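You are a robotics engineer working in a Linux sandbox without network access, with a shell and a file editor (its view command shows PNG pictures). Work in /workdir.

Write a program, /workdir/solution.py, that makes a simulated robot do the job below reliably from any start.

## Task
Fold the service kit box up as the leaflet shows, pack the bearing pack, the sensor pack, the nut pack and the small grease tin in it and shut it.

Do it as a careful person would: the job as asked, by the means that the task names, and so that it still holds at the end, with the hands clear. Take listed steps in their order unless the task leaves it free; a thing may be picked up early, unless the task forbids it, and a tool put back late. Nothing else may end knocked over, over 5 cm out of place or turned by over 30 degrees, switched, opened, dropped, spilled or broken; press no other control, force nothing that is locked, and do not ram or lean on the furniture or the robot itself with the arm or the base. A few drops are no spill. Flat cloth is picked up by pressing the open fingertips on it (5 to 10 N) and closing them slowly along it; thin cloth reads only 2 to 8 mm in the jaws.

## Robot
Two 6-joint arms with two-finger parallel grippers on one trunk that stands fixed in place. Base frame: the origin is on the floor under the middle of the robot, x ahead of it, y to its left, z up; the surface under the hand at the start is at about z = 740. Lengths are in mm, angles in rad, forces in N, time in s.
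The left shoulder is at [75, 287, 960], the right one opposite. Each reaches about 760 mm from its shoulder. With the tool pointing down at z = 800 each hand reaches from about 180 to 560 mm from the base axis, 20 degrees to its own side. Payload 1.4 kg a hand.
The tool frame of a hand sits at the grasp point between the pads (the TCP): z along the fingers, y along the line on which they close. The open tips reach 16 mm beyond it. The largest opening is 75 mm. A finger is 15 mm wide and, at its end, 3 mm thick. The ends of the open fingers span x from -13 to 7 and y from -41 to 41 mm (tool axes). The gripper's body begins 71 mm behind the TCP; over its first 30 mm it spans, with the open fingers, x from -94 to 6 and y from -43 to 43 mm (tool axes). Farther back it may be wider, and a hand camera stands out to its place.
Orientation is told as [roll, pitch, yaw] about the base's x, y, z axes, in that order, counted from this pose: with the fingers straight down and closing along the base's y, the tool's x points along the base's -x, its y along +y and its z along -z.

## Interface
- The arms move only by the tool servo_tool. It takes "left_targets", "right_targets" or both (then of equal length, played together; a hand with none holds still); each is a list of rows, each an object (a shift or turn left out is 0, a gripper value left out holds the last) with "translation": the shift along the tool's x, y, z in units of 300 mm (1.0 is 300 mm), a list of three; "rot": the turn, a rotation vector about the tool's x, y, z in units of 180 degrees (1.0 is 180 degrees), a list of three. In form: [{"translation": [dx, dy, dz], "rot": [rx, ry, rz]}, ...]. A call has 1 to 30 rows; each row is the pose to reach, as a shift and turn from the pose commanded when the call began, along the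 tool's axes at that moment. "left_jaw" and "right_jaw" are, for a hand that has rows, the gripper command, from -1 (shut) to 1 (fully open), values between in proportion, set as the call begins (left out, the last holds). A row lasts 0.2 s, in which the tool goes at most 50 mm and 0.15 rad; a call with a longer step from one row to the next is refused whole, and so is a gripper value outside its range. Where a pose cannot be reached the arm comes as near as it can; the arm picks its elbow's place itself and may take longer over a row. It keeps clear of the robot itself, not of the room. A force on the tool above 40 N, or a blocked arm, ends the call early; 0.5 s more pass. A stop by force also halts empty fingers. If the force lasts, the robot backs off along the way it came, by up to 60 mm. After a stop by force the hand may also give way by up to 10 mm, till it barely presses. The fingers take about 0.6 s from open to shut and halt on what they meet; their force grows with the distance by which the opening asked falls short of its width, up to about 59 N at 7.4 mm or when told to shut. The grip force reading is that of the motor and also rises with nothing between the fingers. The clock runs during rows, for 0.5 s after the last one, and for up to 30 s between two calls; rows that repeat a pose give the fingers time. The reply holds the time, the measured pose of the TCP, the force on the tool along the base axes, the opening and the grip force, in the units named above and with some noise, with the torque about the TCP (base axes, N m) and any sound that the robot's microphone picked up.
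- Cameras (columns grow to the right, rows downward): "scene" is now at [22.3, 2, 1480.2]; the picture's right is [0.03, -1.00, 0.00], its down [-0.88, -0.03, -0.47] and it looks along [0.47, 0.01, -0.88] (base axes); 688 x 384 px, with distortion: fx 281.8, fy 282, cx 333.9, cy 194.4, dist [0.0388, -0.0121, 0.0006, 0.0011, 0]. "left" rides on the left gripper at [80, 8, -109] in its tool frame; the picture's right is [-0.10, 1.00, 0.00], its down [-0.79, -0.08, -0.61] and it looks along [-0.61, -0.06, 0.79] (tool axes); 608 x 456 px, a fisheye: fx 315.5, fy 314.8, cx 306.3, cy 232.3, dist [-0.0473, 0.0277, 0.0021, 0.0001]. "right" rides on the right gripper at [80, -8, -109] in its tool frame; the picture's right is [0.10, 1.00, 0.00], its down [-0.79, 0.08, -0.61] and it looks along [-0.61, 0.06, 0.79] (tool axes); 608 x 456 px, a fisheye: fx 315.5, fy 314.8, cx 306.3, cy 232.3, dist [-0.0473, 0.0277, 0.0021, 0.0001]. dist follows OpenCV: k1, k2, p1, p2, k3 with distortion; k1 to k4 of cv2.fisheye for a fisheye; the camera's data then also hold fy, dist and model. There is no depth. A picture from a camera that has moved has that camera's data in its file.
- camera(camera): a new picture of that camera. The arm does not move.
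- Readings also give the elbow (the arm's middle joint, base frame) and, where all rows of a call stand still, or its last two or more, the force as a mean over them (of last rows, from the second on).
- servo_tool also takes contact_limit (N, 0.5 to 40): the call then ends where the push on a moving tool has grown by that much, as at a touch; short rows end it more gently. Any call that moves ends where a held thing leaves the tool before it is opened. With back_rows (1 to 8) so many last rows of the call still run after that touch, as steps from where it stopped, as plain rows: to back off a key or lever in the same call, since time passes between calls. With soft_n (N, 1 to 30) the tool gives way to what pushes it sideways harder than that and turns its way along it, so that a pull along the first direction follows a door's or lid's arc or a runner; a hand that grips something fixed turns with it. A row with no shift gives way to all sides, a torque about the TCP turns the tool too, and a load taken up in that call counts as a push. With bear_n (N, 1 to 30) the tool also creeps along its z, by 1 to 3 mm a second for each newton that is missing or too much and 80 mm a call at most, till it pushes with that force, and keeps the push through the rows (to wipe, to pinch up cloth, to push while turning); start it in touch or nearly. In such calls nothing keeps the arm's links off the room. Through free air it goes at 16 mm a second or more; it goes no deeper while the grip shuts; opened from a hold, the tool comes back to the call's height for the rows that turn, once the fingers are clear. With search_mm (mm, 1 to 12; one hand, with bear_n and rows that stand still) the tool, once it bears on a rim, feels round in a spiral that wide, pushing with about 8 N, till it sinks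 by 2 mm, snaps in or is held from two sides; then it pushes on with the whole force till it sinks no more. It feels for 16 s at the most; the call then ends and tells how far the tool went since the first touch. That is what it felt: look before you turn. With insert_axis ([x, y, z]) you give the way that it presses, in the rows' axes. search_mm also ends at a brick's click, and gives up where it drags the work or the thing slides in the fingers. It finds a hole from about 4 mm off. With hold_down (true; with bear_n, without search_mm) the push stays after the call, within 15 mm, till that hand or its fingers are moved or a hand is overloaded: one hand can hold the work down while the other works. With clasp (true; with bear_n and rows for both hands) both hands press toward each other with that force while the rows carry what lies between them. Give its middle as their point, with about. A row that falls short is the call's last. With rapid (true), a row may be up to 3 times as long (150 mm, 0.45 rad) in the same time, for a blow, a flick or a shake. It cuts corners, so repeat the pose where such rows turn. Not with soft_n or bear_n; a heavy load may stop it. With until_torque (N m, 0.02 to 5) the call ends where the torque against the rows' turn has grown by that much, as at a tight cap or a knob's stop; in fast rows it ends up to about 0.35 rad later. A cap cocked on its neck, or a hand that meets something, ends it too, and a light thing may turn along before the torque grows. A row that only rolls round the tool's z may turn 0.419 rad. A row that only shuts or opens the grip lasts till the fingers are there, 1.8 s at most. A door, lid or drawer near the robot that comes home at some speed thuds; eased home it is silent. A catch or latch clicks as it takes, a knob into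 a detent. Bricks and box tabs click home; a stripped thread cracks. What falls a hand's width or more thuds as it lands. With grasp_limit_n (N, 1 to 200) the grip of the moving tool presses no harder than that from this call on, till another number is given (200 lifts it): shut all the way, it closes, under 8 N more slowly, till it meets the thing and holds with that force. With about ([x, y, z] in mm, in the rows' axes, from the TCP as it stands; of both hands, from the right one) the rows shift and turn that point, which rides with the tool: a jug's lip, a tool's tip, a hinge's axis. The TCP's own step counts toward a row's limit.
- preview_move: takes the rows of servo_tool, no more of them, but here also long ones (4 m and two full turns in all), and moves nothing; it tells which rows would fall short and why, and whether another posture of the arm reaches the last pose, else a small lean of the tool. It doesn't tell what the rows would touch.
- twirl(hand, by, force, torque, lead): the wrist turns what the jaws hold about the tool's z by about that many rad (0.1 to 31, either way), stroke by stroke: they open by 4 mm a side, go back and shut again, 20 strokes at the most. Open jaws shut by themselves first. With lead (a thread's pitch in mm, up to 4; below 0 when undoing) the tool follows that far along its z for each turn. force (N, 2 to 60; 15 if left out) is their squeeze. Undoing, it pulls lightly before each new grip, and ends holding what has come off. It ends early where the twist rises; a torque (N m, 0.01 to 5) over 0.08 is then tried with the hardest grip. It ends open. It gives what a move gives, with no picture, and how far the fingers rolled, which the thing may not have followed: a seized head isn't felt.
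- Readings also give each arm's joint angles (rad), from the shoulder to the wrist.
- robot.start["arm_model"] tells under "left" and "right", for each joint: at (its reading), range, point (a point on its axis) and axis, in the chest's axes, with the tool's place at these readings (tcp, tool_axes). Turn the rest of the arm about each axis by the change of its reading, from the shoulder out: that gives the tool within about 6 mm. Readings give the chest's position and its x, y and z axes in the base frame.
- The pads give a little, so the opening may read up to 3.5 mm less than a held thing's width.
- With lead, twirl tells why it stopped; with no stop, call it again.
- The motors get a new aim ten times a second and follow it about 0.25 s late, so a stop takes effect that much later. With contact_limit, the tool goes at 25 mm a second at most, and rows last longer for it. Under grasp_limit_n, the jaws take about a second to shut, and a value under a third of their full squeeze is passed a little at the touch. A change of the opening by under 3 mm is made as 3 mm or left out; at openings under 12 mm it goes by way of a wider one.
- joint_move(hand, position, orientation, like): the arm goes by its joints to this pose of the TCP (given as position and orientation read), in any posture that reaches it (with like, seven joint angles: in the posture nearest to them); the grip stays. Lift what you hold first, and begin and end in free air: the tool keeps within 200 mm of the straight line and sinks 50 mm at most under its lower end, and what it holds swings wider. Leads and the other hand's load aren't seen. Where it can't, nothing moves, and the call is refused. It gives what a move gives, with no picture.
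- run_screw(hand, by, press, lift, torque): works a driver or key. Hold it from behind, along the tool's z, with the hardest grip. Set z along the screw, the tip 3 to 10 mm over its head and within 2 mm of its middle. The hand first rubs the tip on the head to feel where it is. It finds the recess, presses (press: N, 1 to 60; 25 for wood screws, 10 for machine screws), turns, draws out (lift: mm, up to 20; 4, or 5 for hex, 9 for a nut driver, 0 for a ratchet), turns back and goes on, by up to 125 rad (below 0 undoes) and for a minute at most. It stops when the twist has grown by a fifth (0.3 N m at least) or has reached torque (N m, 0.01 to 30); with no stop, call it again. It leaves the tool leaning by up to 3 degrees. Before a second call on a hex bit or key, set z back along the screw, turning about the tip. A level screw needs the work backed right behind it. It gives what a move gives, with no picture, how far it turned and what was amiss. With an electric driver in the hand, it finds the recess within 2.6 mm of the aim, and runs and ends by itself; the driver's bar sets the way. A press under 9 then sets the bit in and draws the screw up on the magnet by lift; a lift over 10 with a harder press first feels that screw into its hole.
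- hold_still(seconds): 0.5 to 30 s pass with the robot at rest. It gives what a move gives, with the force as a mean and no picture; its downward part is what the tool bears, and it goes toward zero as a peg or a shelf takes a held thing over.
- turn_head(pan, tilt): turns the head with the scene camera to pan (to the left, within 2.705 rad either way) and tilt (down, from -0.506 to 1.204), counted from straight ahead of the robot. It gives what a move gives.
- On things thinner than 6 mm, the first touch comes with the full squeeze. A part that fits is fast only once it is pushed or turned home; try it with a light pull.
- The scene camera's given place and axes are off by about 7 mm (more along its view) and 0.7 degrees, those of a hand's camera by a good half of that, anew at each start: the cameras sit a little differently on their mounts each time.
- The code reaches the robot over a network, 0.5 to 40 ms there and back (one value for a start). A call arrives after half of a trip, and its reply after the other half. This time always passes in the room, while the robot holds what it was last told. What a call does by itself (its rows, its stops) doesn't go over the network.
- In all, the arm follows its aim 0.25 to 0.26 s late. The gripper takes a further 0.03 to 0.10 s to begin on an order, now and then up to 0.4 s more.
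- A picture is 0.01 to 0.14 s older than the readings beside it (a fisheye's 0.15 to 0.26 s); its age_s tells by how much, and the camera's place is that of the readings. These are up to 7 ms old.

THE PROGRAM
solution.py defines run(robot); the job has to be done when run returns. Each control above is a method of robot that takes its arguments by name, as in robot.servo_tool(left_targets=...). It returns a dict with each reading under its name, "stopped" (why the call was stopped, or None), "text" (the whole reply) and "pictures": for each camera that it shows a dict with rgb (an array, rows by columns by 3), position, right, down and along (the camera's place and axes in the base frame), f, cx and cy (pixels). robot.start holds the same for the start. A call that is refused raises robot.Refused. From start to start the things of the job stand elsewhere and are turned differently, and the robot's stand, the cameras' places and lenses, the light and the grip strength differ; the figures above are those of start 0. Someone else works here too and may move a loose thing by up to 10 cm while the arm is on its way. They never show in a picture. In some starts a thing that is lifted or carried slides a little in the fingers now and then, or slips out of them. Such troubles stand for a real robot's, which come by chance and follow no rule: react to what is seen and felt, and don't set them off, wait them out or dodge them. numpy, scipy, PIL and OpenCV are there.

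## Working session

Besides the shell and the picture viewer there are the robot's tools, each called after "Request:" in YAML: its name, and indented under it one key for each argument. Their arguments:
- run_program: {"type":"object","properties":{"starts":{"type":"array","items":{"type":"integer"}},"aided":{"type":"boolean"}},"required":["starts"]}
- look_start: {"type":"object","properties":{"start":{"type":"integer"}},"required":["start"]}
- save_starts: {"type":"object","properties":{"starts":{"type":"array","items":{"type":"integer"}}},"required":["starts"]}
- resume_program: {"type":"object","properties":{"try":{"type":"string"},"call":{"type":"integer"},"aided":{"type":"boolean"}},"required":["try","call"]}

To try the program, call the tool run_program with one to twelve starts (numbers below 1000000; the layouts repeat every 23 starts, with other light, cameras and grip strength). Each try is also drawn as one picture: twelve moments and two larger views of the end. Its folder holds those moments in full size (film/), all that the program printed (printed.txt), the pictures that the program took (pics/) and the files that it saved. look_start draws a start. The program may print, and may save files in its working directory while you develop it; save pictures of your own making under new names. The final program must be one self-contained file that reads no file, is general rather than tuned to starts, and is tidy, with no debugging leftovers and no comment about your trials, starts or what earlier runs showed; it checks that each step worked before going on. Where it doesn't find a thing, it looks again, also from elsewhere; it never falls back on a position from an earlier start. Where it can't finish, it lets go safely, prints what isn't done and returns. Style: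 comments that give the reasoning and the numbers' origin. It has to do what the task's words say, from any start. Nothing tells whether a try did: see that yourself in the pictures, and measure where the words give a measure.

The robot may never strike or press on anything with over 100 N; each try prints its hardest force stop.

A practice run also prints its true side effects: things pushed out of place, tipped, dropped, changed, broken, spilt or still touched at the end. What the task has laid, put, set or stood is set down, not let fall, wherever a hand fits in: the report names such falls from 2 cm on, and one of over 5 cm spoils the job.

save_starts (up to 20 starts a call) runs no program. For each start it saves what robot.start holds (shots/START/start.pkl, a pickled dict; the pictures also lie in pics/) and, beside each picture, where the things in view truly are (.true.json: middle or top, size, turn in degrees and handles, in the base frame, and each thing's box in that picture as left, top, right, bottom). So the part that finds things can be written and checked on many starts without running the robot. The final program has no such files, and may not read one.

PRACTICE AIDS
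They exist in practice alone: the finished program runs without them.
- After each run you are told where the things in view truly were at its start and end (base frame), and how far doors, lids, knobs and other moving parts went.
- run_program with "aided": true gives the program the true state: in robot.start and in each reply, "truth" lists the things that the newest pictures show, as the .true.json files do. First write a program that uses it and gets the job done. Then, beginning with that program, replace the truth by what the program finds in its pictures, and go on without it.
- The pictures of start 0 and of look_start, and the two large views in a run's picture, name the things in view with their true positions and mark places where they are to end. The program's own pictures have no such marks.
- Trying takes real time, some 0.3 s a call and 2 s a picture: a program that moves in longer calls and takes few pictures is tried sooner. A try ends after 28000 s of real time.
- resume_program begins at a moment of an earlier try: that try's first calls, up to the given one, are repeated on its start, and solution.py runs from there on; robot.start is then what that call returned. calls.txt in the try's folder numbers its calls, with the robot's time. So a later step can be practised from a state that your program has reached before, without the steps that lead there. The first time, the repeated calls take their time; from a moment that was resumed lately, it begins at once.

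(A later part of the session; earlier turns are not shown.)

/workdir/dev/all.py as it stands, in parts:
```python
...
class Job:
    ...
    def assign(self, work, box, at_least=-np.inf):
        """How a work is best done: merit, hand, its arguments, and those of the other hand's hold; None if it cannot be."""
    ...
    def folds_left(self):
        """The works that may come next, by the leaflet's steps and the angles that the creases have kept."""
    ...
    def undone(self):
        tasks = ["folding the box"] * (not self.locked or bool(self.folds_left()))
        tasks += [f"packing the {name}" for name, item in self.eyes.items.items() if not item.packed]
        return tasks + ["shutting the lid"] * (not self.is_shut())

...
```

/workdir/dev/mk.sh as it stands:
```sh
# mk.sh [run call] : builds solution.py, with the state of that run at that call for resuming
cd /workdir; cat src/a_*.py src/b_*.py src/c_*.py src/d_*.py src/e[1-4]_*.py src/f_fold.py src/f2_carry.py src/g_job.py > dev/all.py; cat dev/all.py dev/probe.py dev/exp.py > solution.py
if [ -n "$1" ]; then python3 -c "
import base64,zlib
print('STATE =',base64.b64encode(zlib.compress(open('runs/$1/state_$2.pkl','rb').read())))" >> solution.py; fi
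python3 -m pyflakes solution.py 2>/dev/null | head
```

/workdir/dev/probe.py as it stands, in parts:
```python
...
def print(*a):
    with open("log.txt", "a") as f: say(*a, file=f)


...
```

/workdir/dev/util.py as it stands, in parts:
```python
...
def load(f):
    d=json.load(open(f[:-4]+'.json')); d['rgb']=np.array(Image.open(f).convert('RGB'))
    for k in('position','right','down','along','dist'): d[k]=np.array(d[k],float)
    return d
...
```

```bash
cd /workdir && sh dev/mk.sh && cd dev && export OMP_NUM_THREADS=1 OPENBLAS_NUM_THREADS=1 && cat > smoke.py <<'E'
from why import *
import glob,re
run=sys.argv[1]
calls=sorted(int(re.findall(r'state_(\d+)',f)[0]) for f in glob.glob(f'/workdir/runs/{run}/state_*.pkl'))
for c in calls:
    j=load(run,c);t=time.time();w=j.folds_left()
    a=j.assign(w[0],j.eyes.box) if w else None
    print(c,[str(x) for x in w],a and (round(a[0]),a[1]),j.undone()[:1],f'{time.time()-t:.0f}s')
E
timeout 500 python3 smoke.py 114_start101
```

```text
17 ['pinch of the side+', 'pinch of the side-'] (10, 'left') ['folding the box'] 1s
38 ['sweep of the side+', 'pinch of the side-'] (16, 'left') ['folding the box'] 8s
73 ['pinch of the side-'] (-15, 'left') ['folding the box'] 0s
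85 ['pinch of the side-'] (37, 'left') ['folding the box'] 0s
107 ['pinch of the side-'] (31, 'left') ['folding the box'] 0s
126 ['sweep of the side-'] (27, 'left') ['folding the box'] 12s
159 ['twist of the back ear+', 'pinch of the top', 'twist of the back ear-'] (20, 'left') ['folding the box'] 1s
182 ['twist of the back ear+', 'pinch of the top'] (20, 'left') ['folding the box'] 1s
203 ['twist of the back ear+', 'twist of the front ear-', 'twist of the front ear+'] (20, 'left') ['folding the box'] 1s
226 ['twist of the back ear+', 'twist of the front ear+'] (20, 'left') ['folding the box'] 1s
250 ['twist of the front ear+'] None ['folding the box'] 0s
282 ['twist of the front ear+'] (19, 'right') ['folding the box'] 1s
307 ['sweep of the front'] (36, 'right') ['folding the box'] 3s
339 ['roll of the inner wall'] (19, 'right') ['folding the box'] 1s
370 ['seat of the inner wall'] (45, 'right') ['folding the box'] 0s
389 ['pinch of the wing-', 'pinch of the flap', 'pinch of the wing+'] (23, 'left') ['folding the box'] 1s
411 ['pinch of the wing-', 'pinch of the wing+'] (24, 'left') ['folding the box'] 1s
430 ['sweep of the wing-', 'pinch of the wing+'] (29, 'left') ['folding the box'] 16s
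474 ['pinch of the wing+'] (15, 'left') ['folding the box'] 1s
494 ['sweep of the wing+'] (3, 'left') ['folding the box'] 12s
509 ['sweep of the wing+'] (31, 'left') ['folding the box'] 11s
550 ['lift of the back'] (20, 'left') ['folding the box'] 3s
579 ['bend of the flap'] (-2, 'left') ['folding the box'] 2s
594 ['bend of the flap'] (26, 'left') ['folding the box'] 2s
619 [] None ['packing the bearing pack'] 0s
637 [] None ['packing the sensor pack'] 0s
655 [] None ['packing the nut pack'] 0s
670 [] None ['packing the nut pack'] 0s
688 [] None ['packing the small grease tin'] 0s
705 [] None ['shutting the lid'] 0s
721 [] None ['shutting the lid'] 0s
```

Request:
run_program:
  starts: [112,113,114,115,116,117,118,119,120,121,122,123]
  aided: true

```text
start 112: the program ran to its end; ended at 1488 s after 817 calls; force stops 0; side effects: none; picture: runs/117_start112/film.png
truly, at the start (base frame, mm): service kit box middle [485.0, 268.0, 741.0], turned 32.0 degrees; bearing pack middle [404.0, -220.0, 749.0], turned 30.0 degrees; service kit box inside top [484.0, 270.0, 743.0], turned 32.0 degrees; sensor pack middle [617.0, -124.0, 749.0], turned 88.0 degrees; nut pack middle [374.0, 9.0, 749.0], turned 128.0 degrees; small grease tin middle [528.0, -126.0, 749.0], turned 60.0 degrees; service kit box left side middle [385.0, 206.0, 741.0], turned to 0.0 degrees (shut 90.0, open 0.0); service kit box left front ear middle [440.0, 119.0, 741.0], turned to -0.0 degrees (shut 90.0, open 0.0); service kit box left back ear middle [332.0, 293.0, 741.0], turned to 0.0 degrees (shut 90.0, open 0.0); service kit box front wall middle [539.0, 181.0, 741.0], turned to -0.0 degrees (shut 90.0, open 0.0); service kit box back wall middle [431.0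, 355.0, 741.0], turned to -0.0 degrees (shut 90.0, open 0.0); service kit box wall top middle [554.0, 157.0, 741.0], turned to -0.0 degrees (shut 90.0, open 0.0); service kit box inner wall middle [569.0, 133.0, 741.0], turned to -0.0 degrees (shut 90.0, open 0.0); service kit box left lid wing middle [288.0, 384.0, 741.0], turned to 0.0 degrees (shut 90.0, open 0.0); service kit box lid middle [380.0, 437.0, 741.0], turned to -0.0 degrees (shut 90.0, open 0.0); service kit box right side middle [584.0, 330.0, 741.0], turned to -0.0 degrees (shut 90.0, open 0.0)
truly, at the end (base frame, mm): service kit box middle [394.0, -7.0, 741.0], turned -1.0 degrees
truly, parts that move: service kit box left side turns from 90 (shut) to 0 (open) degrees: 0 at the start, 0 to 143.9 on the way, 89.5 at the end; service kit box left front ear turns from 90 (shut) to 0 (open) degrees: -0 at the start, -17.2 to 149 on the way, 89.6 at the end; service kit box left back ear turns from 90 (shut) to 0 (open) degrees: 0 at the start, -17.5 to 149.6 on the way, 89.4 at the end; service kit box front wall turns from 90 (shut) to 0 (open) degrees: -0 at the start, -2.5 to 91 on the way, 89.4 at the end; service kit box back wall turns from 90 (shut) to 0 (open) degrees: -0 at the start, -1.3 to 90.5 on the way, 87.5 at the end; service kit box wall top turns from 90 (shut) to 0 (open) degrees: -0 at the start, -0.3 to 89.1 on the way, 87.8 at the end; service kit box inner wall turns from 90 (shut) to 0 (open) degrees: -0 at the start, -0 to 120.7 on the way, 91.4 at the end; service kit box left lid wing turns from 90 (shut) to 0 (open) degrees: 0 at the start, 0 to 157.2 on the way, 93.7 at the end
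DONE
end call 817 1488s real 4679s cpu 102s

start 113: the program ran to its end; ended at 1598 s after 830 calls; force stops 0; side effects: none; picture: runs/117_start113/film.png
truly, at the start (base frame, mm): service kit box middle [475.0, 178.0, 741.0], turned 24.0 degrees; bearing pack middle [467.0, -138.0, 749.0], turned 98.0 degrees; service kit box inside top [474.0, 180.0, 743.0], turned 24.0 degrees; sensor pack middle [393.0, -57.0, 749.0], turned -172.0 degrees; nut pack middle [622.0, -143.0, 749.0], turned -45.0 degrees; small grease tin middle [400.0, -294.0, 749.0], turned -101.0 degrees; service kit box left side middle [368.0, 131.0, 741.0], turned to 0.0 degrees (shut 90.0, open 0.0); service kit box left front ear middle [410.0, 37.0, 741.0], turned to -0.0 degrees (shut 90.0, open 0.0); service kit box left back ear middle [327.0, 224.0, 741.0], turned to 0.0 degrees (shut 90.0, open 0.0); service kit box left lid wing middle [295.0, 320.0, 741.0], turned to 0.0 degrees (shut 90.0, open 0.0); service kit box inner wall middle [540.0, 33.0, 741.0], turned to -0.0 degrees (shut 90.0, open 0.0); service kit box back wall middle [433.0, 272.0, 741.0], turned to -0.0 degrees (shut 90.0, open 0.0); service kit box wall top middle [528.0, 59.0, 741.0], turned to -0.0 degrees (shut 90.0, open 0.0); service kit box front wall middle [517.0, 85.0, 741.0], turned to -0.0 degrees (shut 90.0, open 0.0); service kit box lid middle [394.0, 360.0, 741.0], turned to -0.0 degrees (shut 90.0, open 0.0); service kit box right side middle [582.0, 226.0, 741.0], turned to -0.0 degrees (shut 90.0, open 0.0)
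truly, at the end (base frame, mm): service kit box middle [402.0, 47.0, 741.0], turned -11.0 degrees; service kit box inside top [402.0, 49.0, 743.0], turned -11.0 degrees; service kit box left back ear middle [354.0, 132.0, 767.0], turned to 89.6 degrees (shut 90.0, open 0.0); service kit box back wall middle [417.0, 123.0, 767.0], turned to 89.7 degrees (shut 90.0, open 0.0)
truly, parts that move: service kit box left side turns from 90 (shut) to 0 (open) degrees: 0 at the start, 0 to 143.6 on the way, 89.5 at the end; service kit box left front ear turns from 90 (shut) to 0 (open) degrees: -0 at the start, -16.3 to 149.9 on the way, 89.6 at the end; service kit box left back ear turns from 90 (shut) to 0 (open) degrees: 0 at the start, -16.6 to 149.5 on the way, 89.6 at the end; service kit box left lid wing turns from 90 (shut) to 0 (open) degrees: 0 at the start, 0 to 156 on the way, 92.6 at the end; service kit box inner wall turns from 90 (shut) to 0 (open) degrees: -0 at the start, -0 to 121.6 on the way, 90.1 at the end; service kit box back wall turns from 90 (shut) to 0 (open) degrees: -0 at the start, -4.3 to 90.5 on the way, 89.7 at the end; service kit box wall top turns from 90 (shut) to 0 (open) degrees: -0 at the start, -0.2 to 90.1 on the way, 89.1 at the end; service kit box front wall turns from 90 (shut) to 0 (open) degrees: -0 at the start, -0.4 to 90.7 on the way, 89.4 at the end
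DONE
end call 830 1598s real 4893s cpu 183s

start 114: the program ran to its end; ended at 1658 s after 820 calls; force stops 0; side effects: none; picture: runs/117_start114/film.png
truly, at the start (base frame, mm): service kit box middle [494.0, 104.0, 741.0], turned 33.0 degrees; bearing pack middle [453.0, -120.0, 749.0], turned 98.0 degrees; service kit box inside top [493.0, 105.0, 743.0], turned 33.0 degrees; sensor pack middle [399.0, -337.0, 749.0], turned 35.0 degrees; nut pack middle [404.0, -210.0, 749.0], turned 90.0 degrees; small grease tin middle [276.0, -286.0, 749.0], turned -128.0 degrees; service kit box left back ear middle [341.0, 126.0, 741.0], turned to 0.0 degrees (shut 90.0, open 0.0); service kit box left side middle [396.0, 40.0, 741.0], turned to 0.0 degrees (shut 90.0, open 0.0); service kit box left lid wing middle [295.0, 216.0, 741.0], turned to 0.0 degrees (shut 90.0, open 0.0); service kit box left front ear middle [452.0, -46.0, 741.0], turned to -0.0 degrees (shut 90.0, open 0.0); service kit box back wall middle [438.0, 190.0, 741.0], turned to -0.0 degrees (shut 90.0, open 0.0); service kit box lid middle [386.0, 271.0, 741.0], turned to 0.0 degrees (shut 90.0, open 0.0); service kit box front wall middle [550.0, 18.0, 741.0], turned to -0.0 degrees (shut 90.0, open 0.0); service kit box wall top middle [566.0, -6.0, 741.0], turned to -0.0 degrees (shut 90.0, open 0.0); service kit box inner wall middle [581.0, -30.0, 741.0], turned to -0.0 degrees (shut 90.0, open 0.0); service kit box lid flap middle [335.0, 349.0, 741.0], turned to 0.0 degrees (shut 90.0, open 0.0)
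truly, at the end (base frame, mm): service kit box middle [403.0, 23.0, 741.0], turned 9.0 degrees; service kit box back wall middle [391.0, 100.0, 767.0], turned to 87.5 degrees (shut 90.0, open 0.0); service kit box left back ear middle [329.0, 86.0, 767.0], turned to 89.4 degrees (shut 90.0, open 0.0)
truly, parts that move: service kit box left back ear turns from 90 (shut) to 0 (open) degrees: 0 at the start, -17.6 to 149.9 on the way, 89.4 at the end; service kit box left side turns from 90 (shut) to 0 (open) degrees: 0 at the start, 0 to 144.1 on the way, 89.5 at the end; service kit box left lid wing turns from 90 (shut) to 0 (open) degrees: 0 at the start, 0 to 159.3 on the way, 94.2 at the end; service kit box left front ear turns from 90 (shut) to 0 (open) degrees: -0 at the start, -17.3 to 149.7 on the way, 89.6 at the end; service kit box back wall turns from 90 (shut) to 0 (open) degrees: -0 at the start, -1.7 to 90.5 on the way, 87.5 at the end; service kit box lid turns from 90 (shut) to 0 (open) degrees: 0 at the start, -7.8 to 92.8 on the way, 92.8 at the end; service kit box front wall turns from 90 (shut) to 0 (open) degrees: -0 at the start, -0.1 to 90.8 on the way, 89.4 at the end; service kit box wall top turns from 90 (shut) to 0 (open) degrees: -0 at the start, -0 to 88.9 on the way, 87.6 at the end
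DONE
end call 820 1658s real 5155s cpu 381s

start 115: the program ran to its end; ended at 1789 s after 925 calls; force stops 0; side effects: none; picture: runs/117_start115/film.png
truly, at the start (base frame, mm): service kit box middle [415.0, 151.0, 741.0], turned 14.0 degrees; bearing pack middle [307.0, -151.0, 749.0], turned -67.0 degrees; service kit box inside top [415.0, 153.0, 743.0], turned 14.0 degrees; sensor pack middle [399.0, -339.0, 749.0], turned 152.0 degrees; nut pack middle [581.0, -71.0, 749.0], turned 156.0 degrees; small grease tin middle [476.0, -195.0, 749.0], turned 170.0 degrees; service kit box left front ear middle [328.0, 22.0, 741.0], turned to -0.0 degrees (shut 90.0, open 0.0); service kit box left side middle [302.0, 122.0, 741.0], turned to 0.0 degrees (shut 90.0, open 0.0); service kit box left back ear middle [277.0, 220.0, 741.0], turned to 0.0 degrees (shut 90.0, open 0.0); service kit box front wall middle [441.0, 52.0, 741.0], turned to -0.0 degrees (shut 90.0, open 0.0); service kit box inner wall middle [455.0, -4.0, 741.0], turned to -0.0 degrees (shut 90.0, open 0.0); service kit box wall top middle [448.0, 24.0, 741.0], turned to -0.0 degrees (shut 90.0, open 0.0); service kit box back wall middle [390.0, 250.0, 741.0], turned to -0.0 degrees (shut 90.0, open 0.0); service kit box left lid wing middle [262.0, 320.0, 741.0], turned to 0.0 degrees (shut 90.0, open 0.0); service kit box right front ear middle [554.0, 81.0, 741.0], turned to -0.0 degrees (shut 90.0, open 0.0); service kit box right side middle [529.0, 180.0, 741.0], turned to 0.0 degrees (shut 90.0, open 0.0)
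truly, at the end (base frame, mm): service kit box middle [403.0, 30.0, 741.0], turned 9.0 degrees; service kit box inside top [403.0, 32.0, 743.0], turned 9.0 degrees; service kit box back wall middle [391.0, 107.0, 767.0], turned to 87.6 degrees (shut 90.0, open 0.0); service kit box left back ear middle [329.0, 92.0, 767.0], turned to 89.4 degrees (shut 90.0, open 0.0)
truly, parts that move: service kit box left front ear turns from 90 (shut) to 0 (open) degrees: -0 at the start, -14.4 to 149.5 on the way, 89.6 at the end; service kit box left side turns from 90 (shut) to 0 (open) degrees: 0 at the start, 0 to 143 on the way, 89.6 at the end; service kit box left back ear turns from 90 (shut) to 0 (open) degrees: 0 at the start, -14.6 to 149 on the way, 89.4 at the end; service kit box front wall turns from 90 (shut) to 0 (open) degrees: -0 at the start, -0.1 to 90.7 on the way, 89.4 at the end; service kit box inner wall turns from 90 (shut) to 0 (open) degrees: -0 at the start, -0 to 121.9 on the way, 90.4 at the end; service kit box wall top turns from 90 (shut) to 0 (open) degrees: -0 at the start, -0.4 to 90.2 on the way, 88.8 at the end; service kit box back wall turns from 90 (shut) to 0 (open) degrees: -0 at the start, -1.3 to 90.5 on the way, 87.6 at the end; service kit box left lid wing turns from 90 (shut) to 0 (open) degrees: 0 at the start, 0 to 161.4 on the way, 94.9 at the end
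DONE
end call 925 1788s real 5169s cpu 185s

start 116: the program ran to its end; ended at 1884 s after 1082 calls; force stops 1, the hardest at 40 N; side effects: none; picture: runs/117_start116/film.png
truly, at the start (base frame, mm): service kit box middle [389.0, 69.0, 741.0], turned -3.0 degrees; bearing pack middle [422.0, -259.0, 749.0], turned 171.0 degrees; service kit box inside top [389.0, 71.0, 743.0], turned -3.0 degrees; sensor pack middle [522.0, -142.0, 749.0], turned 13.0 degrees; nut pack middle [259.0, -225.0, 749.0], turned 166.0 degrees; small grease tin middle [281.0, -153.0, 749.0], turned -7.0 degrees; service kit box left side middle [272.0, 75.0, 741.0], turned to 0.0 degrees (shut 90.0, open 0.0); service kit box left back ear middle [277.0, 176.0, 741.0], turned to 0.0 degrees (shut 90.0, open 0.0); service kit box back wall middle [394.0, 171.0, 741.0], turned to -0.0 degrees (shut 90.0, open 0.0); service kit box left front ear middle [267.0, -28.0, 741.0], turned to -0.0 degrees (shut 90.0, open 0.0); service kit box front wall middle [384.0, -33.0, 741.0], turned to -0.0 degrees (shut 90.0, open 0.0); service kit box wall top middle [383.0, -62.0, 741.0], turned to -0.0 degrees (shut 90.0, open 0.0); service kit box right side middle [506.0, 64.0, 741.0], turned to 0.0 degrees (shut 90.0, open 0.0); service kit box inner wall middle [382.0, -90.0, 741.0], turned to -0.0 degrees (shut 90.0, open 0.0); service kit box left lid wing middle [292.0, 276.0, 741.0], turned to 0.0 degrees (shut 90.0, open 0.0); service kit box lid middle [399.0, 268.0, 741.0], turned to 0.0 degrees (shut 90.0, open 0.0)
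truly, at the end (base frame, mm): service kit box middle [405.0, 28.0, 741.0], turned 10.0 degrees; service kit box inside top [405.0, 30.0, 743.0], turned 10.0 degrees; service kit box back wall middle [391.0, 105.0, 767.0], turned to 87.5 degrees (shut 90.0, open 0.0); service kit box left back ear middle [330.0, 89.0, 767.0], turned to 89.4 degrees (shut 90.0, open 0.0)
truly, parts that move: service kit box left side turns from 90 (shut) to 0 (open) degrees: 0 at the start, 0 to 138.2 on the way, 89.5 at the end; service kit box left back ear turns from 90 (shut) to 0 (open) degrees: 0 at the start, -5.3 to 149.3 on the way, 89.4 at the end; service kit box back wall turns from 90 (shut) to 0 (open) degrees: -0 at the start, -1.1 to 90.6 on the way, 87.5 at the end; service kit box left front ear turns from 90 (shut) to 0 (open) degrees: -0 at the start, -5.2 to 149.3 on the way, 89.6 at the end; service kit box front wall turns from 90 (shut) to 0 (open) degrees: -0 at the start, -0.2 to 92.2 on the way, 89.4 at the end; service kit box wall top turns from 90 (shut) to 0 (open) degrees: -0 at the start, -0.2 to 89.9 on the way, 88.9 at the end; service kit box right side turns from 90 (shut) to 0 (open) degrees: 0 at the start, 0 to 138.7 on the way, 89.5 at the end; service kit box inner wall turns from 90 (shut) to 0 (open) degrees: -0 at the start, -0 to 122.9 on the way, 90.3 at the end
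DONE
end call 1082 1884s real 5704s cpu 203s

start 117: the program ran to its end; ended at 1669 s after 907 calls; force stops 0; side effects: none; picture: runs/117_start117/film.png
truly, at the start (base frame, mm): service kit box middle [472.0, 182.0, 741.0], turned -32.0 degrees; bearing pack middle [637.0, -164.0, 749.0], turned -4.0 degrees; service kit box inside top [473.0, 183.0, 743.0], turned -32.0 degrees; sensor pack middle [464.0, -260.0, 749.0], turned 78.0 degrees; nut pack middle [406.0, -94.0, 749.0], turned 171.0 degrees; small grease tin middle [497.0, -92.0, 749.0], turned 0.0 degrees; service kit box left front ear middle [318.0, 156.0, 741.0], turned to -0.0 degrees (shut 90.0, open 0.0); service kit box inner wall middle [388.0, 46.0, 741.0], turned to -0.0 degrees (shut 90.0, open 0.0); service kit box wall top middle [403.0, 70.0, 741.0], turned to -0.0 degrees (shut 90.0, open 0.0); service kit box front wall middle [418.0, 94.0, 741.0], turned to -0.0 degrees (shut 90.0, open 0.0); service kit box left side middle [372.0, 243.0, 741.0], turned to 0.0 degrees (shut 90.0, open 0.0); service kit box right front ear middle [518.0, 33.0, 741.0], turned to -0.0 degrees (shut 90.0, open 0.0); service kit box right side middle [572.0, 120.0, 741.0], turned to 0.0 degrees (shut 90.0, open 0.0); service kit box left back ear middle [425.0, 330.0, 741.0], turned to 0.0 degrees (shut 90.0, open 0.0); service kit box back wall middle [525.0, 269.0, 741.0], turned to -0.0 degrees (shut 90.0, open 0.0); service kit box right back ear middle [625.0, 207.0, 741.0], turned to 0.0 degrees (shut 90.0, open 0.0)
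truly, at the end (base frame, mm): service kit box middle [392.0, -3.0, 741.0], turned 0.0 degrees
truly, parts that move: service kit box left front ear turns from 90 (shut) to 0 (open) degrees: -0 at the start, -27.9 to 149.3 on the way, 89.6 at the end; service kit box inner wall turns from 90 (shut) to 0 (open) degrees: -0 at the start, -0 to 124.6 on the way, 92.2 at the end; service kit box wall top turns from 90 (shut) to 0 (open) degrees: -0 at the start, -0.1 to 88.6 on the way, 87 at the end; service kit box front wall turns from 90 (shut) to 0 (open) degrees: -0 at the start, -0.1 to 90.5 on the way, 89.4 at the end; service kit box left side turns from 90 (shut) to 0 (open) degrees: 0 at the start, 0 to 146.7 on the way, 89.5 at the end; service kit box right front ear turns from 90 (shut) to 0 (open) degrees: -0 at the start, -8.8 to 150.5 on the way, 89.6 at the end; service kit box right side turns from 90 (shut) to 0 (open) degrees: 0 at the start, 0 to 138.8 on the way, 89.7 at the end; service kit box left back ear turns from 90 (shut) to 0 (open) degrees: 0 at the start, -27.9 to 149.6 on the way, 89.4 at the end
DONE
end call 907 1669s real 5010s cpu 132s

start 118: the program ran to its end; ended at 1699 s after 899 calls; force stops 0; side effects: none; picture: runs/117_start118/film.png
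truly, at the start (base frame, mm): service kit box middle [486.0, 263.0, 741.0], turned -24.0 degrees; bearing pack middle [651.0, -109.0, 749.0], turned 101.0 degrees; service kit box inside top [486.0, 265.0, 743.0], turned -24.0 degrees; sensor pack middle [559.0, -204.0, 749.0], turned 7.0 degrees; nut pack middle [579.0, -5.0, 749.0], turned 26.0 degrees; small grease tin middle [674.0, 45.0, 749.0], turned 93.0 degrees; service kit box left front ear middle [337.0, 218.0, 741.0], turned to -0.0 degrees (shut 90.0, open 0.0); service kit box wall top middle [432.0, 144.0, 741.0], turned to -0.0 degrees (shut 90.0, open 0.0); service kit box inner wall middle [420.0, 118.0, 741.0], turned to -0.0 degrees (shut 90.0, open 0.0); service kit box front wall middle [444.0, 170.0, 741.0], turned to -0.0 degrees (shut 90.0, open 0.0); service kit box left side middle [379.0, 311.0, 741.0], turned to 0.0 degrees (shut 90.0, open 0.0); service kit box right front ear middle [550.0, 122.0, 741.0], turned to -0.0 degrees (shut 90.0, open 0.0); service kit box right side middle [593.0, 215.0, 741.0], turned to 0.0 degrees (shut 90.0, open 0.0); service kit box left back ear middle [421.0, 404.0, 741.0], turned to 0.0 degrees (shut 90.0, open 0.0); service kit box back wall middle [528.0, 357.0, 741.0], turned to -0.0 degrees (shut 90.0, open 0.0); service kit box right back ear middle [634.0, 308.0, 741.0], turned to 0.0 degrees (shut 90.0, open 0.0)
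truly, at the end (base frame, mm): service kit box middle [440.0, 3.0, 741.0], turned -2.0 degrees; service kit box inside top [440.0, 5.0, 743.0], turned -2.0 degrees
truly, parts that move: service kit box left front ear turns from 90 (shut) to 0 (open) degrees: -0 at the start, -27 to 148.8 on the way, 89.6 at the end; service kit box wall top turns from 90 (shut) to 0 (open) degrees: -0 at the start, -0.1 to 89.8 on the way, 88.3 at the end; service kit box inner wall turns from 90 (shut) to 0 (open) degrees: -0 at the start, -0 to 121.2 on the way, 90.9 at the end; service kit box front wall turns from 90 (shut) to 0 (open) degrees: -0 at the start, -0.1 to 90.7 on the way, 89.4 at the end; service kit box left side turns from 90 (shut) to 0 (open) degrees: 0 at the start, 0 to 147.5 on the way, 89.6 at the end; service kit box right front ear turns from 90 (shut) to 0 (open) degrees: -0 at the start, -4 to 149.5 on the way, 89.6 at the end; service kit box right side turns from 90 (shut) to 0 (open) degrees: 0 at the start, 0 to 136.5 on the way, 89.6 at the end; service kit box left back ear turns from 90 (shut) to 0 (open) degrees: 0 at the start, -27.4 to 149.8 on the way, 89.4 at the end
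DONE
end call 899 1699s real 5127s cpu 193s

start 119: the program ran to its end; ended at 1623 s after 829 calls; force stops 0; side effects: none; picture: runs/117_start119/film.png
truly, at the start (base frame, mm): service kit box middle [428.0, 188.0, 741.0], turned 13.0 degrees; bearing pack middle [408.0, -57.0, 749.0], turned 118.0 degrees; service kit box inside top [428.0, 190.0, 743.0], turned 13.0 degrees; sensor pack middle [380.0, -208.0, 749.0], turned -178.0 degrees; nut pack middle [541.0, -155.0, 749.0], turned -47.0 degrees; small grease tin middle [259.0, 4.0, 749.0], turned -108.0 degrees; service kit box left side middle [314.0, 162.0, 741.0], turned to 0.0 degrees (shut 90.0, open 0.0); service kit box left front ear middle [337.0, 62.0, 741.0], turned to -0.0 degrees (shut 90.0, open 0.0); service kit box front wall middle [451.0, 88.0, 741.0], turned to -0.0 degrees (shut 90.0, open 0.0); service kit box left back ear middle [292.0, 261.0, 741.0], turned to 0.0 degrees (shut 90.0, open 0.0); service kit box wall top middle [457.0, 60.0, 741.0], turned to -0.0 degrees (shut 90.0, open 0.0); service kit box inner wall middle [463.0, 32.0, 741.0], turned to -0.0 degrees (shut 90.0, open 0.0); service kit box back wall middle [406.0, 288.0, 741.0], turned to -0.0 degrees (shut 90.0, open 0.0); service kit box left lid wing middle [280.0, 362.0, 741.0], turned to 0.0 degrees (shut 90.0, open 0.0); service kit box right side middle [543.0, 214.0, 741.0], turned to 0.0 degrees (shut 90.0, open 0.0); service kit box right front ear middle [565.0, 114.0, 741.0], turned to -0.0 degrees (shut 90.0, open 0.0)
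truly, at the end (base frame, mm): service kit box middle [403.0, 22.0, 741.0], turned 10.0 degrees; service kit box inside top [403.0, 23.0, 743.0], turned 10.0 degrees; service kit box back wall middle [390.0, 98.0, 767.0], turned to 87.5 degrees (shut 90.0, open 0.0)
truly, parts that move: service kit box left side turns from 90 (shut) to 0 (open) degrees: 0 at the start, 0 to 143.5 on the way, 89.5 at the end; service kit box left front ear turns from 90 (shut) to 0 (open) degrees: -0 at the start, -16 to 148.9 on the way, 89.6 at the end; service kit box front wall turns from 90 (shut) to 0 (open) degrees: -0 at the start, -0.1 to 91.2 on the way, 89.4 at the end; service kit box left back ear turns from 90 (shut) to 0 (open) degrees: 0 at the start, -16.3 to 149.3 on the way, 89.4 at the end; service kit box wall top turns from 90 (shut) to 0 (open) degrees: -0 at the start, -0.1 to 90.2 on the way, 89.1 at the end; service kit box inner wall turns from 90 (shut) to 0 (open) degrees: -0 at the start, -0 to 121.8 on the way, 90.1 at the end; service kit box back wall turns from 90 (shut) to 0 (open) degrees: -0 at the start, -1.2 to 90.5 on the way, 87.5 at the end; service kit box left lid wing turns from 90 (shut) to 0 (open) degrees: 0 at the start, 0 to 156.3 on the way, 92.7 at the end
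DONE
end call 829 1623s real 4800s cpu 188s

start 120: the program ran to its end; ended at 1665 s after 870 calls; force stops 0; side effects: none; picture: runs/117_start120/film.png
truly, at the start (base frame, mm): service kit box middle [427.0, 171.0, 741.0], turned -10.0 degrees; bearing pack middle [500.0, -257.0, 749.0], turned 83.0 degrees; service kit box inside top [428.0, 173.0, 743.0], turned -10.0 degrees; sensor pack middle [410.0, -100.0, 749.0], turned 93.0 degrees; nut pack middle [575.0, -89.0, 749.0], turned -108.0 degrees; small grease tin middle [340.0, -281.0, 749.0], turned 38.0 degrees; service kit box left front ear middle [294.0, 91.0, 741.0], turned to -0.0 degrees (shut 90.0, open 0.0); service kit box left side middle [312.0, 192.0, 741.0], turned to 0.0 degrees (shut 90.0, open 0.0); service kit box front wall middle [409.0, 71.0, 741.0], turned to -0.0 degrees (shut 90.0, open 0.0); service kit box wall top middle [404.0, 42.0, 741.0], turned to -0.0 degrees (shut 90.0, open 0.0); service kit box inner wall middle [399.0, 14.0, 741.0], turned to -0.0 degrees (shut 90.0, open 0.0); service kit box left back ear middle [330.0, 292.0, 741.0], turned to 0.0 degrees (shut 90.0, open 0.0); service kit box back wall middle [445.0, 272.0, 741.0], turned to -0.0 degrees (shut 90.0, open 0.0); service kit box right front ear middle [524.0, 50.0, 741.0], turned to -0.0 degrees (shut 90.0, open 0.0); service kit box right side middle [543.0, 151.0, 741.0], turned to 0.0 degrees (shut 90.0, open 0.0); service kit box left lid wing middle [358.0, 389.0, 741.0], turned to 0.0 degrees (shut 90.0, open 0.0)
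truly, at the end (base frame, mm): service kit box middle [410.0, 24.0, 741.0], turned 9.0 degrees; service kit box inside top [410.0, 26.0, 743.0], turned 9.0 degrees; nut pack middle [369.0, -7.0, 752.0], turned -80.0 degrees; service kit box back wall middle [398.0, 100.0, 767.0], turned to 87.5 degrees (shut 90.0, open 0.0); service kit box left back ear middle [336.0, 86.0, 767.0], turned to 89.4 degrees (shut 90.0, open 0.0)
truly, parts that move: service kit box left front ear turns from 90 (shut) to 0 (open) degrees: -0 at the start, -25.5 to 149.9 on the way, 89.6 at the end; service kit box left side turns from 90 (shut) to 0 (open) degrees: 0 at the start, 0 to 145.3 on the way, 89.7 at the end; service kit box front wall turns from 90 (shut) to 0 (open) degrees: -0 at the start, -0.1 to 90.8 on the way, 89.4 at the end; service kit box wall top turns from 90 (shut) to 0 (open) degrees: -0 at the start, -0 to 89.9 on the way, 89 at the end; service kit box inner wall turns from 90 (shut) to 0 (open) degrees: -0 at the start, -0 to 121.3 on the way, 90.2 at the end; service kit box left back ear turns from 90 (shut) to 0 (open) degrees: 0 at the start, -25.4 to 150.5 on the way, 89.4 at the end; service kit box back wall turns from 90 (shut) to 0 (open) degrees: -0 at the start, -1.2 to 90.5 on the way, 87.5 at the end; service kit box right front ear turns from 90 (shut) to 0 (open) degrees: -0 at the start, -6.9 to 141.4 on the way, 89.6 at the end
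DONE
end call 870 1665s real 4836s cpu 110s

start 121: the program ran to its end; ended at 1544 s after 825 calls; force stops 0; side effects: none; picture: runs/117_start121/film.png
truly, at the start (base frame, mm): service kit box middle [352.0, 119.0, 741.0], turned -23.0 degrees; bearing pack middle [320.0, -295.0, 749.0], turned -26.0 degrees; service kit box inside top [353.0, 120.0, 743.0], turned -23.0 degrees; sensor pack middle [506.0, -277.0, 749.0], turned -168.0 degrees; nut pack middle [530.0, -92.0, 749.0], turned 151.0 degrees; small grease tin middle [407.0, -209.0, 749.0], turned -59.0 degrees; service kit box front wall middle [312.0, 24.0, 741.0], turned to -0.0 degrees (shut 90.0, open 0.0); service kit box left front ear middle [204.0, 70.0, 741.0], turned to -0.0 degrees (shut 90.0, open 0.0); service kit box wall top middle [301.0, -2.0, 741.0], turned to -0.0 degrees (shut 90.0, open 0.0); service kit box inner wall middle [289.0, -28.0, 741.0], turned to -0.0 degrees (shut 90.0, open 0.0); service kit box left side middle [244.0, 165.0, 741.0], turned to 0.0 degrees (shut 90.0, open 0.0); service kit box right front ear middle [419.0, -22.0, 741.0], turned to -0.0 degrees (shut 90.0, open 0.0); service kit box right side middle [460.0, 73.0, 741.0], turned to 0.0 degrees (shut 90.0, open 0.0); service kit box back wall middle [392.0, 213.0, 741.0], turned to -0.0 degrees (shut 90.0, open 0.0); service kit box left back ear middle [284.0, 258.0, 741.0], turned to 0.0 degrees (shut 90.0, open 0.0); service kit box right back ear middle [500.0, 166.0, 741.0], turned to 0.0 degrees (shut 90.0, open 0.0)
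truly, at the end (base frame, mm): service kit box middle [405.0, 27.0, 741.0], turned 10.0 degrees; service kit box inside top [405.0, 29.0, 743.0], turned 10.0 degrees; service kit box back wall middle [392.0, 104.0, 767.0], turned to 87.6 degrees (shut 90.0, open 0.0); service kit box left back ear middle [331.0, 89.0, 767.0], turned to 89.4 degrees (shut 90.0, open 0.0)
truly, parts that move: service kit box front wall turns from 90 (shut) to 0 (open) degrees: -0 at the start, -0.1 to 91.6 on the way, 89.4 at the end; service kit box left front ear turns from 90 (shut) to 0 (open) degrees: -0 at the start, -10.5 to 149.4 on the way, 89.6 at the end; service kit box wall top turns from 90 (shut) to 0 (open) degrees: -0 at the start, -0.1 to 89.8 on the way, 88.2 at the end; service kit box inner wall turns from 90 (shut) to 0 (open) degrees: -0 at the start, -0 to 122 on the way, 91 at the end; service kit box left side turns from 90 (shut) to 0 (open) degrees: 0 at the start, 0 to 141.2 on the way, 89.6 at the end; service kit box right front ear turns from 90 (shut) to 0 (open) degrees: -0 at the start, -10 to 141.9 on the way, 89.6 at the end; service kit box right side turns from 90 (shut) to 0 (open) degrees: 0 at the start, 0 to 139.4 on the way, 89.6 at the end; service kit box back wall turns from 90 (shut) to 0 (open) degrees: -0 at the start, -1.2 to 90.5 on the way, 87.6 at the end
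DONE
end call 825 1544s real 4708s cpu 107s

start 122: the program ran to its end; ended at 1690 s after 856 calls; force stops 0; side effects: none; picture: runs/117_start122/film.png
truly, at the start (base frame, mm): service kit box middle [470.0, 299.0, 741.0], turned 151.0 degrees; bearing pack middle [414.0, -43.0, 749.0], turned 100.0 degrees; service kit box inside top [470.0, 298.0, 743.0], turned 151.0 degrees; sensor pack middle [543.0, -199.0, 749.0], turned 92.0 degrees; nut pack middle [719.0, -43.0, 749.0], turned -148.0 degrees; small grease tin middle [559.0, -50.0, 749.0], turned 99.0 degrees; service kit box lid middle [373.0, 126.0, 741.0], turned to -0.0 degrees (shut 90.0, open 0.0); service kit box back wall middle [420.0, 210.0, 741.0], turned to -0.0 degrees (shut 90.0, open 0.0); service kit box right lid wing middle [278.0, 175.0, 741.0], turned to 0.0 degrees (shut 90.0, open 0.0); service kit box right back ear middle [319.0, 268.0, 741.0], turned to 0.0 degrees (shut 90.0, open 0.0); service kit box lid flap middle [327.0, 45.0, 741.0], turned to 0.0 degrees (shut 90.0, open 0.0); service kit box left lid wing middle [464.0, 71.0, 741.0], turned to 0.0 degrees (shut 90.0, open 0.0); service kit box left back ear middle [522.0, 153.0, 741.0], turned to 0.0 degrees (shut 90.0, open 0.0); service kit box right side middle [368.0, 357.0, 741.0], turned to 0.0 degrees (shut 90.0, open 0.0); service kit box left side middle [573.0, 242.0, 741.0], turned to -0.0 degrees (shut 90.0, open 0.0); service kit box front wall middle [521.0, 388.0, 741.0], turned to -0.0 degrees (shut 90.0, open 0.0)
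truly, at the end (base frame, mm): service kit box middle [393.0, -1.0, 741.0], turned -1.0 degrees
truly, parts that move: service kit box lid turns from 90 (shut) to 0 (open) degrees: -0 at the start, -12.6 to 92.5 on the way, 92.5 at the end; service kit box back wall turns from 90 (shut) to 0 (open) degrees: -0 at the start, -2 to 90.5 on the way, 87.5 at the end; service kit box right lid wing turns from 90 (shut) to 0 (open) degrees: 0 at the start, 0 to 156.5 on the way, 93.2 at the end; service kit box right back ear turns from 90 (shut) to 0 (open) degrees: 0 at the start, -23.9 to 149.6 on the way, 89.4 at the end; service kit box lid flap turns from 90 (shut) to 0 (open) degrees: 0 at the start, 0 to 121.1 on the way, 87.2 at the end; service kit box left lid wing turns from 90 (shut) to 0 (open) degrees: 0 at the start, 0 to 161.8 on the way, 96.6 at the end; service kit box left back ear turns from 90 (shut) to 0 (open) degrees: 0 at the start, -4.3 to 149.6 on the way, 89.5 at the end; service kit box right side turns from 90 (shut) to 0 (open) degrees: 0 at the start, 0 to 146.4 on the way, 89.5 at the end
DONE
end call 856 1690s real 5092s cpu 211s

start 123: the program ran to its end; ended at 1838 s after 962 calls; force stops 0; side effects: none; picture: runs/117_start123/film.png
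truly, at the start (base frame, mm): service kit box middle [390.0, 287.0, 741.0], turned 15.0 degrees; bearing pack middle [553.0, -95.0, 749.0], turned 145.0 degrees; service kit box inside top [389.0, 289.0, 743.0], turned 15.0 degrees; sensor pack middle [418.0, 27.0, 749.0], turned 166.0 degrees; nut pack middle [289.0, -71.0, 749.0], turned -87.0 degrees; small grease tin middle [235.0, 88.0, 749.0], turned 178.0 degrees; service kit box left side middle [276.0, 258.0, 741.0], turned to 0.0 degrees (shut 90.0, open 0.0); service kit box left front ear middle [302.0, 159.0, 741.0], turned to -0.0 degrees (shut 90.0, open 0.0); service kit box front wall middle [416.0, 188.0, 741.0], turned to -0.0 degrees (shut 90.0, open 0.0); service kit box left back ear middle [251.0, 356.0, 741.0], turned to 0.0 degrees (shut 90.0, open 0.0); service kit box wall top middle [423.0, 161.0, 741.0], turned to -0.0 degrees (shut 90.0, open 0.0); service kit box back wall middle [364.0, 386.0, 741.0], turned to -0.0 degrees (shut 90.0, open 0.0); service kit box inner wall middle [430.0, 133.0, 741.0], turned to -0.0 degrees (shut 90.0, open 0.0); service kit box right side middle [503.0, 317.0, 741.0], turned to 0.0 degrees (shut 90.0, open 0.0); service kit box right front ear middle [529.0, 218.0, 741.0], turned to -0.0 degrees (shut 90.0, open 0.0); service kit box left lid wing middle [236.0, 457.0, 741.0], turned to 0.0 degrees (shut 90.0, open 0.0)
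truly, at the end (base frame, mm): service kit box middle [400.0, 22.0, 741.0], turned 10.0 degrees; service kit box inside top [400.0, 23.0, 743.0], turned 10.0 degrees; leaflet middle [664.0, 273.0, 873.0], turned -83.0 degrees
truly, parts that move: service kit box left side turns from 90 (shut) to 0 (open) degrees: 0 at the start, 0 to 144.9 on the way, 89.6 at the end; service kit box left front ear turns from 90 (shut) to 0 (open) degrees: -0 at the start, -19.5 to 149.3 on the way, 89.6 at the end; service kit box front wall turns from 90 (shut) to 0 (open) degrees: -0 at the start, -0.1 to 90.6 on the way, 89.4 at the end; service kit box left back ear turns from 90 (shut) to 0 (open) degrees: 0 at the start, -19.8 to 142.2 on the way, 89.5 at the end; service kit box wall top turns from 90 (shut) to 0 (open) degrees: -0 at the start, -0 to 89.1 on the way, 88.3 at the end; service kit box back wall turns from 90 (shut) to 0 (open) degrees: -0 at the start, -1.4 to 90.5 on the way, 89 at the end; service kit box inner wall turns from 90 (shut) to 0 (open) degrees: -0 at the start, -0 to 121.7 on the way, 90.9 at the end; service kit box right side turns from 90 (shut) to 0 (open) degrees: 0 at the start, 0 to 139.9 on the way, 89.6 at the end
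DONE
end call 962 1838s real 5372s cpu 191s
```

```bash
cd /workdir && cp -r src keep/src_117 && python3 dev/sm.py 117
```

```text
117_start112 Ps- Ps- Ss- Ps+ Ss+ LOST Tbe+ Tbe- csm cnu D Pt Tfe- D Tfe+ Sf Riw Siw Pfl Pw+ Sw+ D Pw- Sw- Lb Bfl cbe cse cnu LOST csm LOST SHUTl | DONE
117_start113 Ps- Ps- Ss- cbe cse D Ps+ Ss+ Pt Tfe- Tbe+ D Tbe- Tfe+ Sf Riw Siw Pfl Pw+ Pw- Pw- Sw- Sw+ Lb <STOP > <the hand was stopped> Bfl cbe cse cnu cnu csm LOST SHUTl | DONE
117_start114 Ps- Ss- cbe <STOP left the tool> <it is not held> cbe D Ps+ Ss+ Pt Tfe- Tbe+ D Tbe- Tfe+ Sf Riw Siw Pfl Pw+ Pw- Pw- Sw- D Sw+ Lb D Bfl cbe cse cnu csm SHUTl | DONE
117_start115 Ps- Ps- Ss- cbe D Ps+ Ps+ Ss+ Pt Pt Pt Tfe- Tbe+ cbe csm cnu D Tfe+ Tbe- Sf Riw Siw Pfl Pw- Pw- Sw- D Pw+ Sw+ Lb D Bfl cbe cse cnu csm SHUTl | DONE
117_start116 Sb Ps- Sb Sb Ss- cse D Ps+ Ss+ Tbe+ Pt Tfe- D Tbe- Tfe+ Sf Riw Siw Pfl Pw- Pw- D Sw- D Pw+ Sw+ Lb Bfl cbe <it is not held> cbe LOST cse cnu <STOP 40 N> <it is not held> cnu csm D SHUTl <e left hand is held up> SHUTl LOST <ox is not where it was> LOST SHUTl <e left hand is held up> SHUTl LOST <ox is not where it was> LOST SHUTl | DONE
117_start117 Ps- Ps- Ss- cnu csm D Ps+ Ss+ Pt Pt Pt Tfe- Tbe+ D Tbe- Tfe+ Sf Riw Siw Pfl Pw+ Sw+ D Pw- Sw- Sw- Lb Bfl cbe cbe cse cnu csm SHUTl | DONE
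117_start118 Ps- Sb Ps- Ss- cnu rsm D Ps+ Ss+ Pt Pt Pt Tfe- Tbe+ Tbe- D Tfe+ Sf Riw Siw Pfl D Pw+ Pw- Sw- Sw+ Lb Bfl cbe cbe cse cnu rsm rsm rsm csm SHUTl | DONE
117_start119 Ps+ Ps- Ps- Ss- Ss+ Tbe- Pt Tbe+ cbe csm LOST D Tfe- D Tfe+ Sf Riw Siw Pfl Pw- Pw- Sw- D Pw+ Sw+ Lb D Bfl cbe cse cnu csm SHUTl | DONE
117_start120 Ps- Ss- cse cnu D Ps+ Ps+ Ss+ Pt Pt Tfe- Tbe+ D Tbe- Tfe+ Sf Riw Siw Pfl Pw- Pw- Sw- D Pw+ Sw+ Lb D Bfl cbe cse <STOP left the tool> <it is not set down> cnu csm SHUTl | DONE
117_start121 Ps+ Ss+ cnu D Ps- Ss- Pt Pt Pt Tfe- Tbe+ D Tbe- Tfe+ Sf Riw Siw Pfl Pw- Sw- D Pw+ Sw+ Lb D Bfl cbe cse cnu csm SHUTl | DONE
117_start122 Ps+ Ps- Ps+ Ss+ Ss- Tbe+ Pt Tfe+ csm cbe <it is not held> cbe D Tfe- D Tbe- Sf Riw Siw Pfl Pw+ Sw+ D Pw- Sw- Lb LOST Bfl cbe cse rnu rnu rnu cnu cnu csm SHUTl | DONE
117_start123 Ps- Ps- Ss- cnu cse rsm csm D Ps+ Ps+ Ss+ Pt Tfe- Tbe+ cnu <STOP left the tool> <it is not held> cnu cse cbe D Tfe+ Tbe- Sf Riw Siw Pfl Pw- Pw- Sw- D Pw+ Pw+ Sw+ Lb Bfl cbe cse LOST cnu csm D SHUTl LOST | DONE
```

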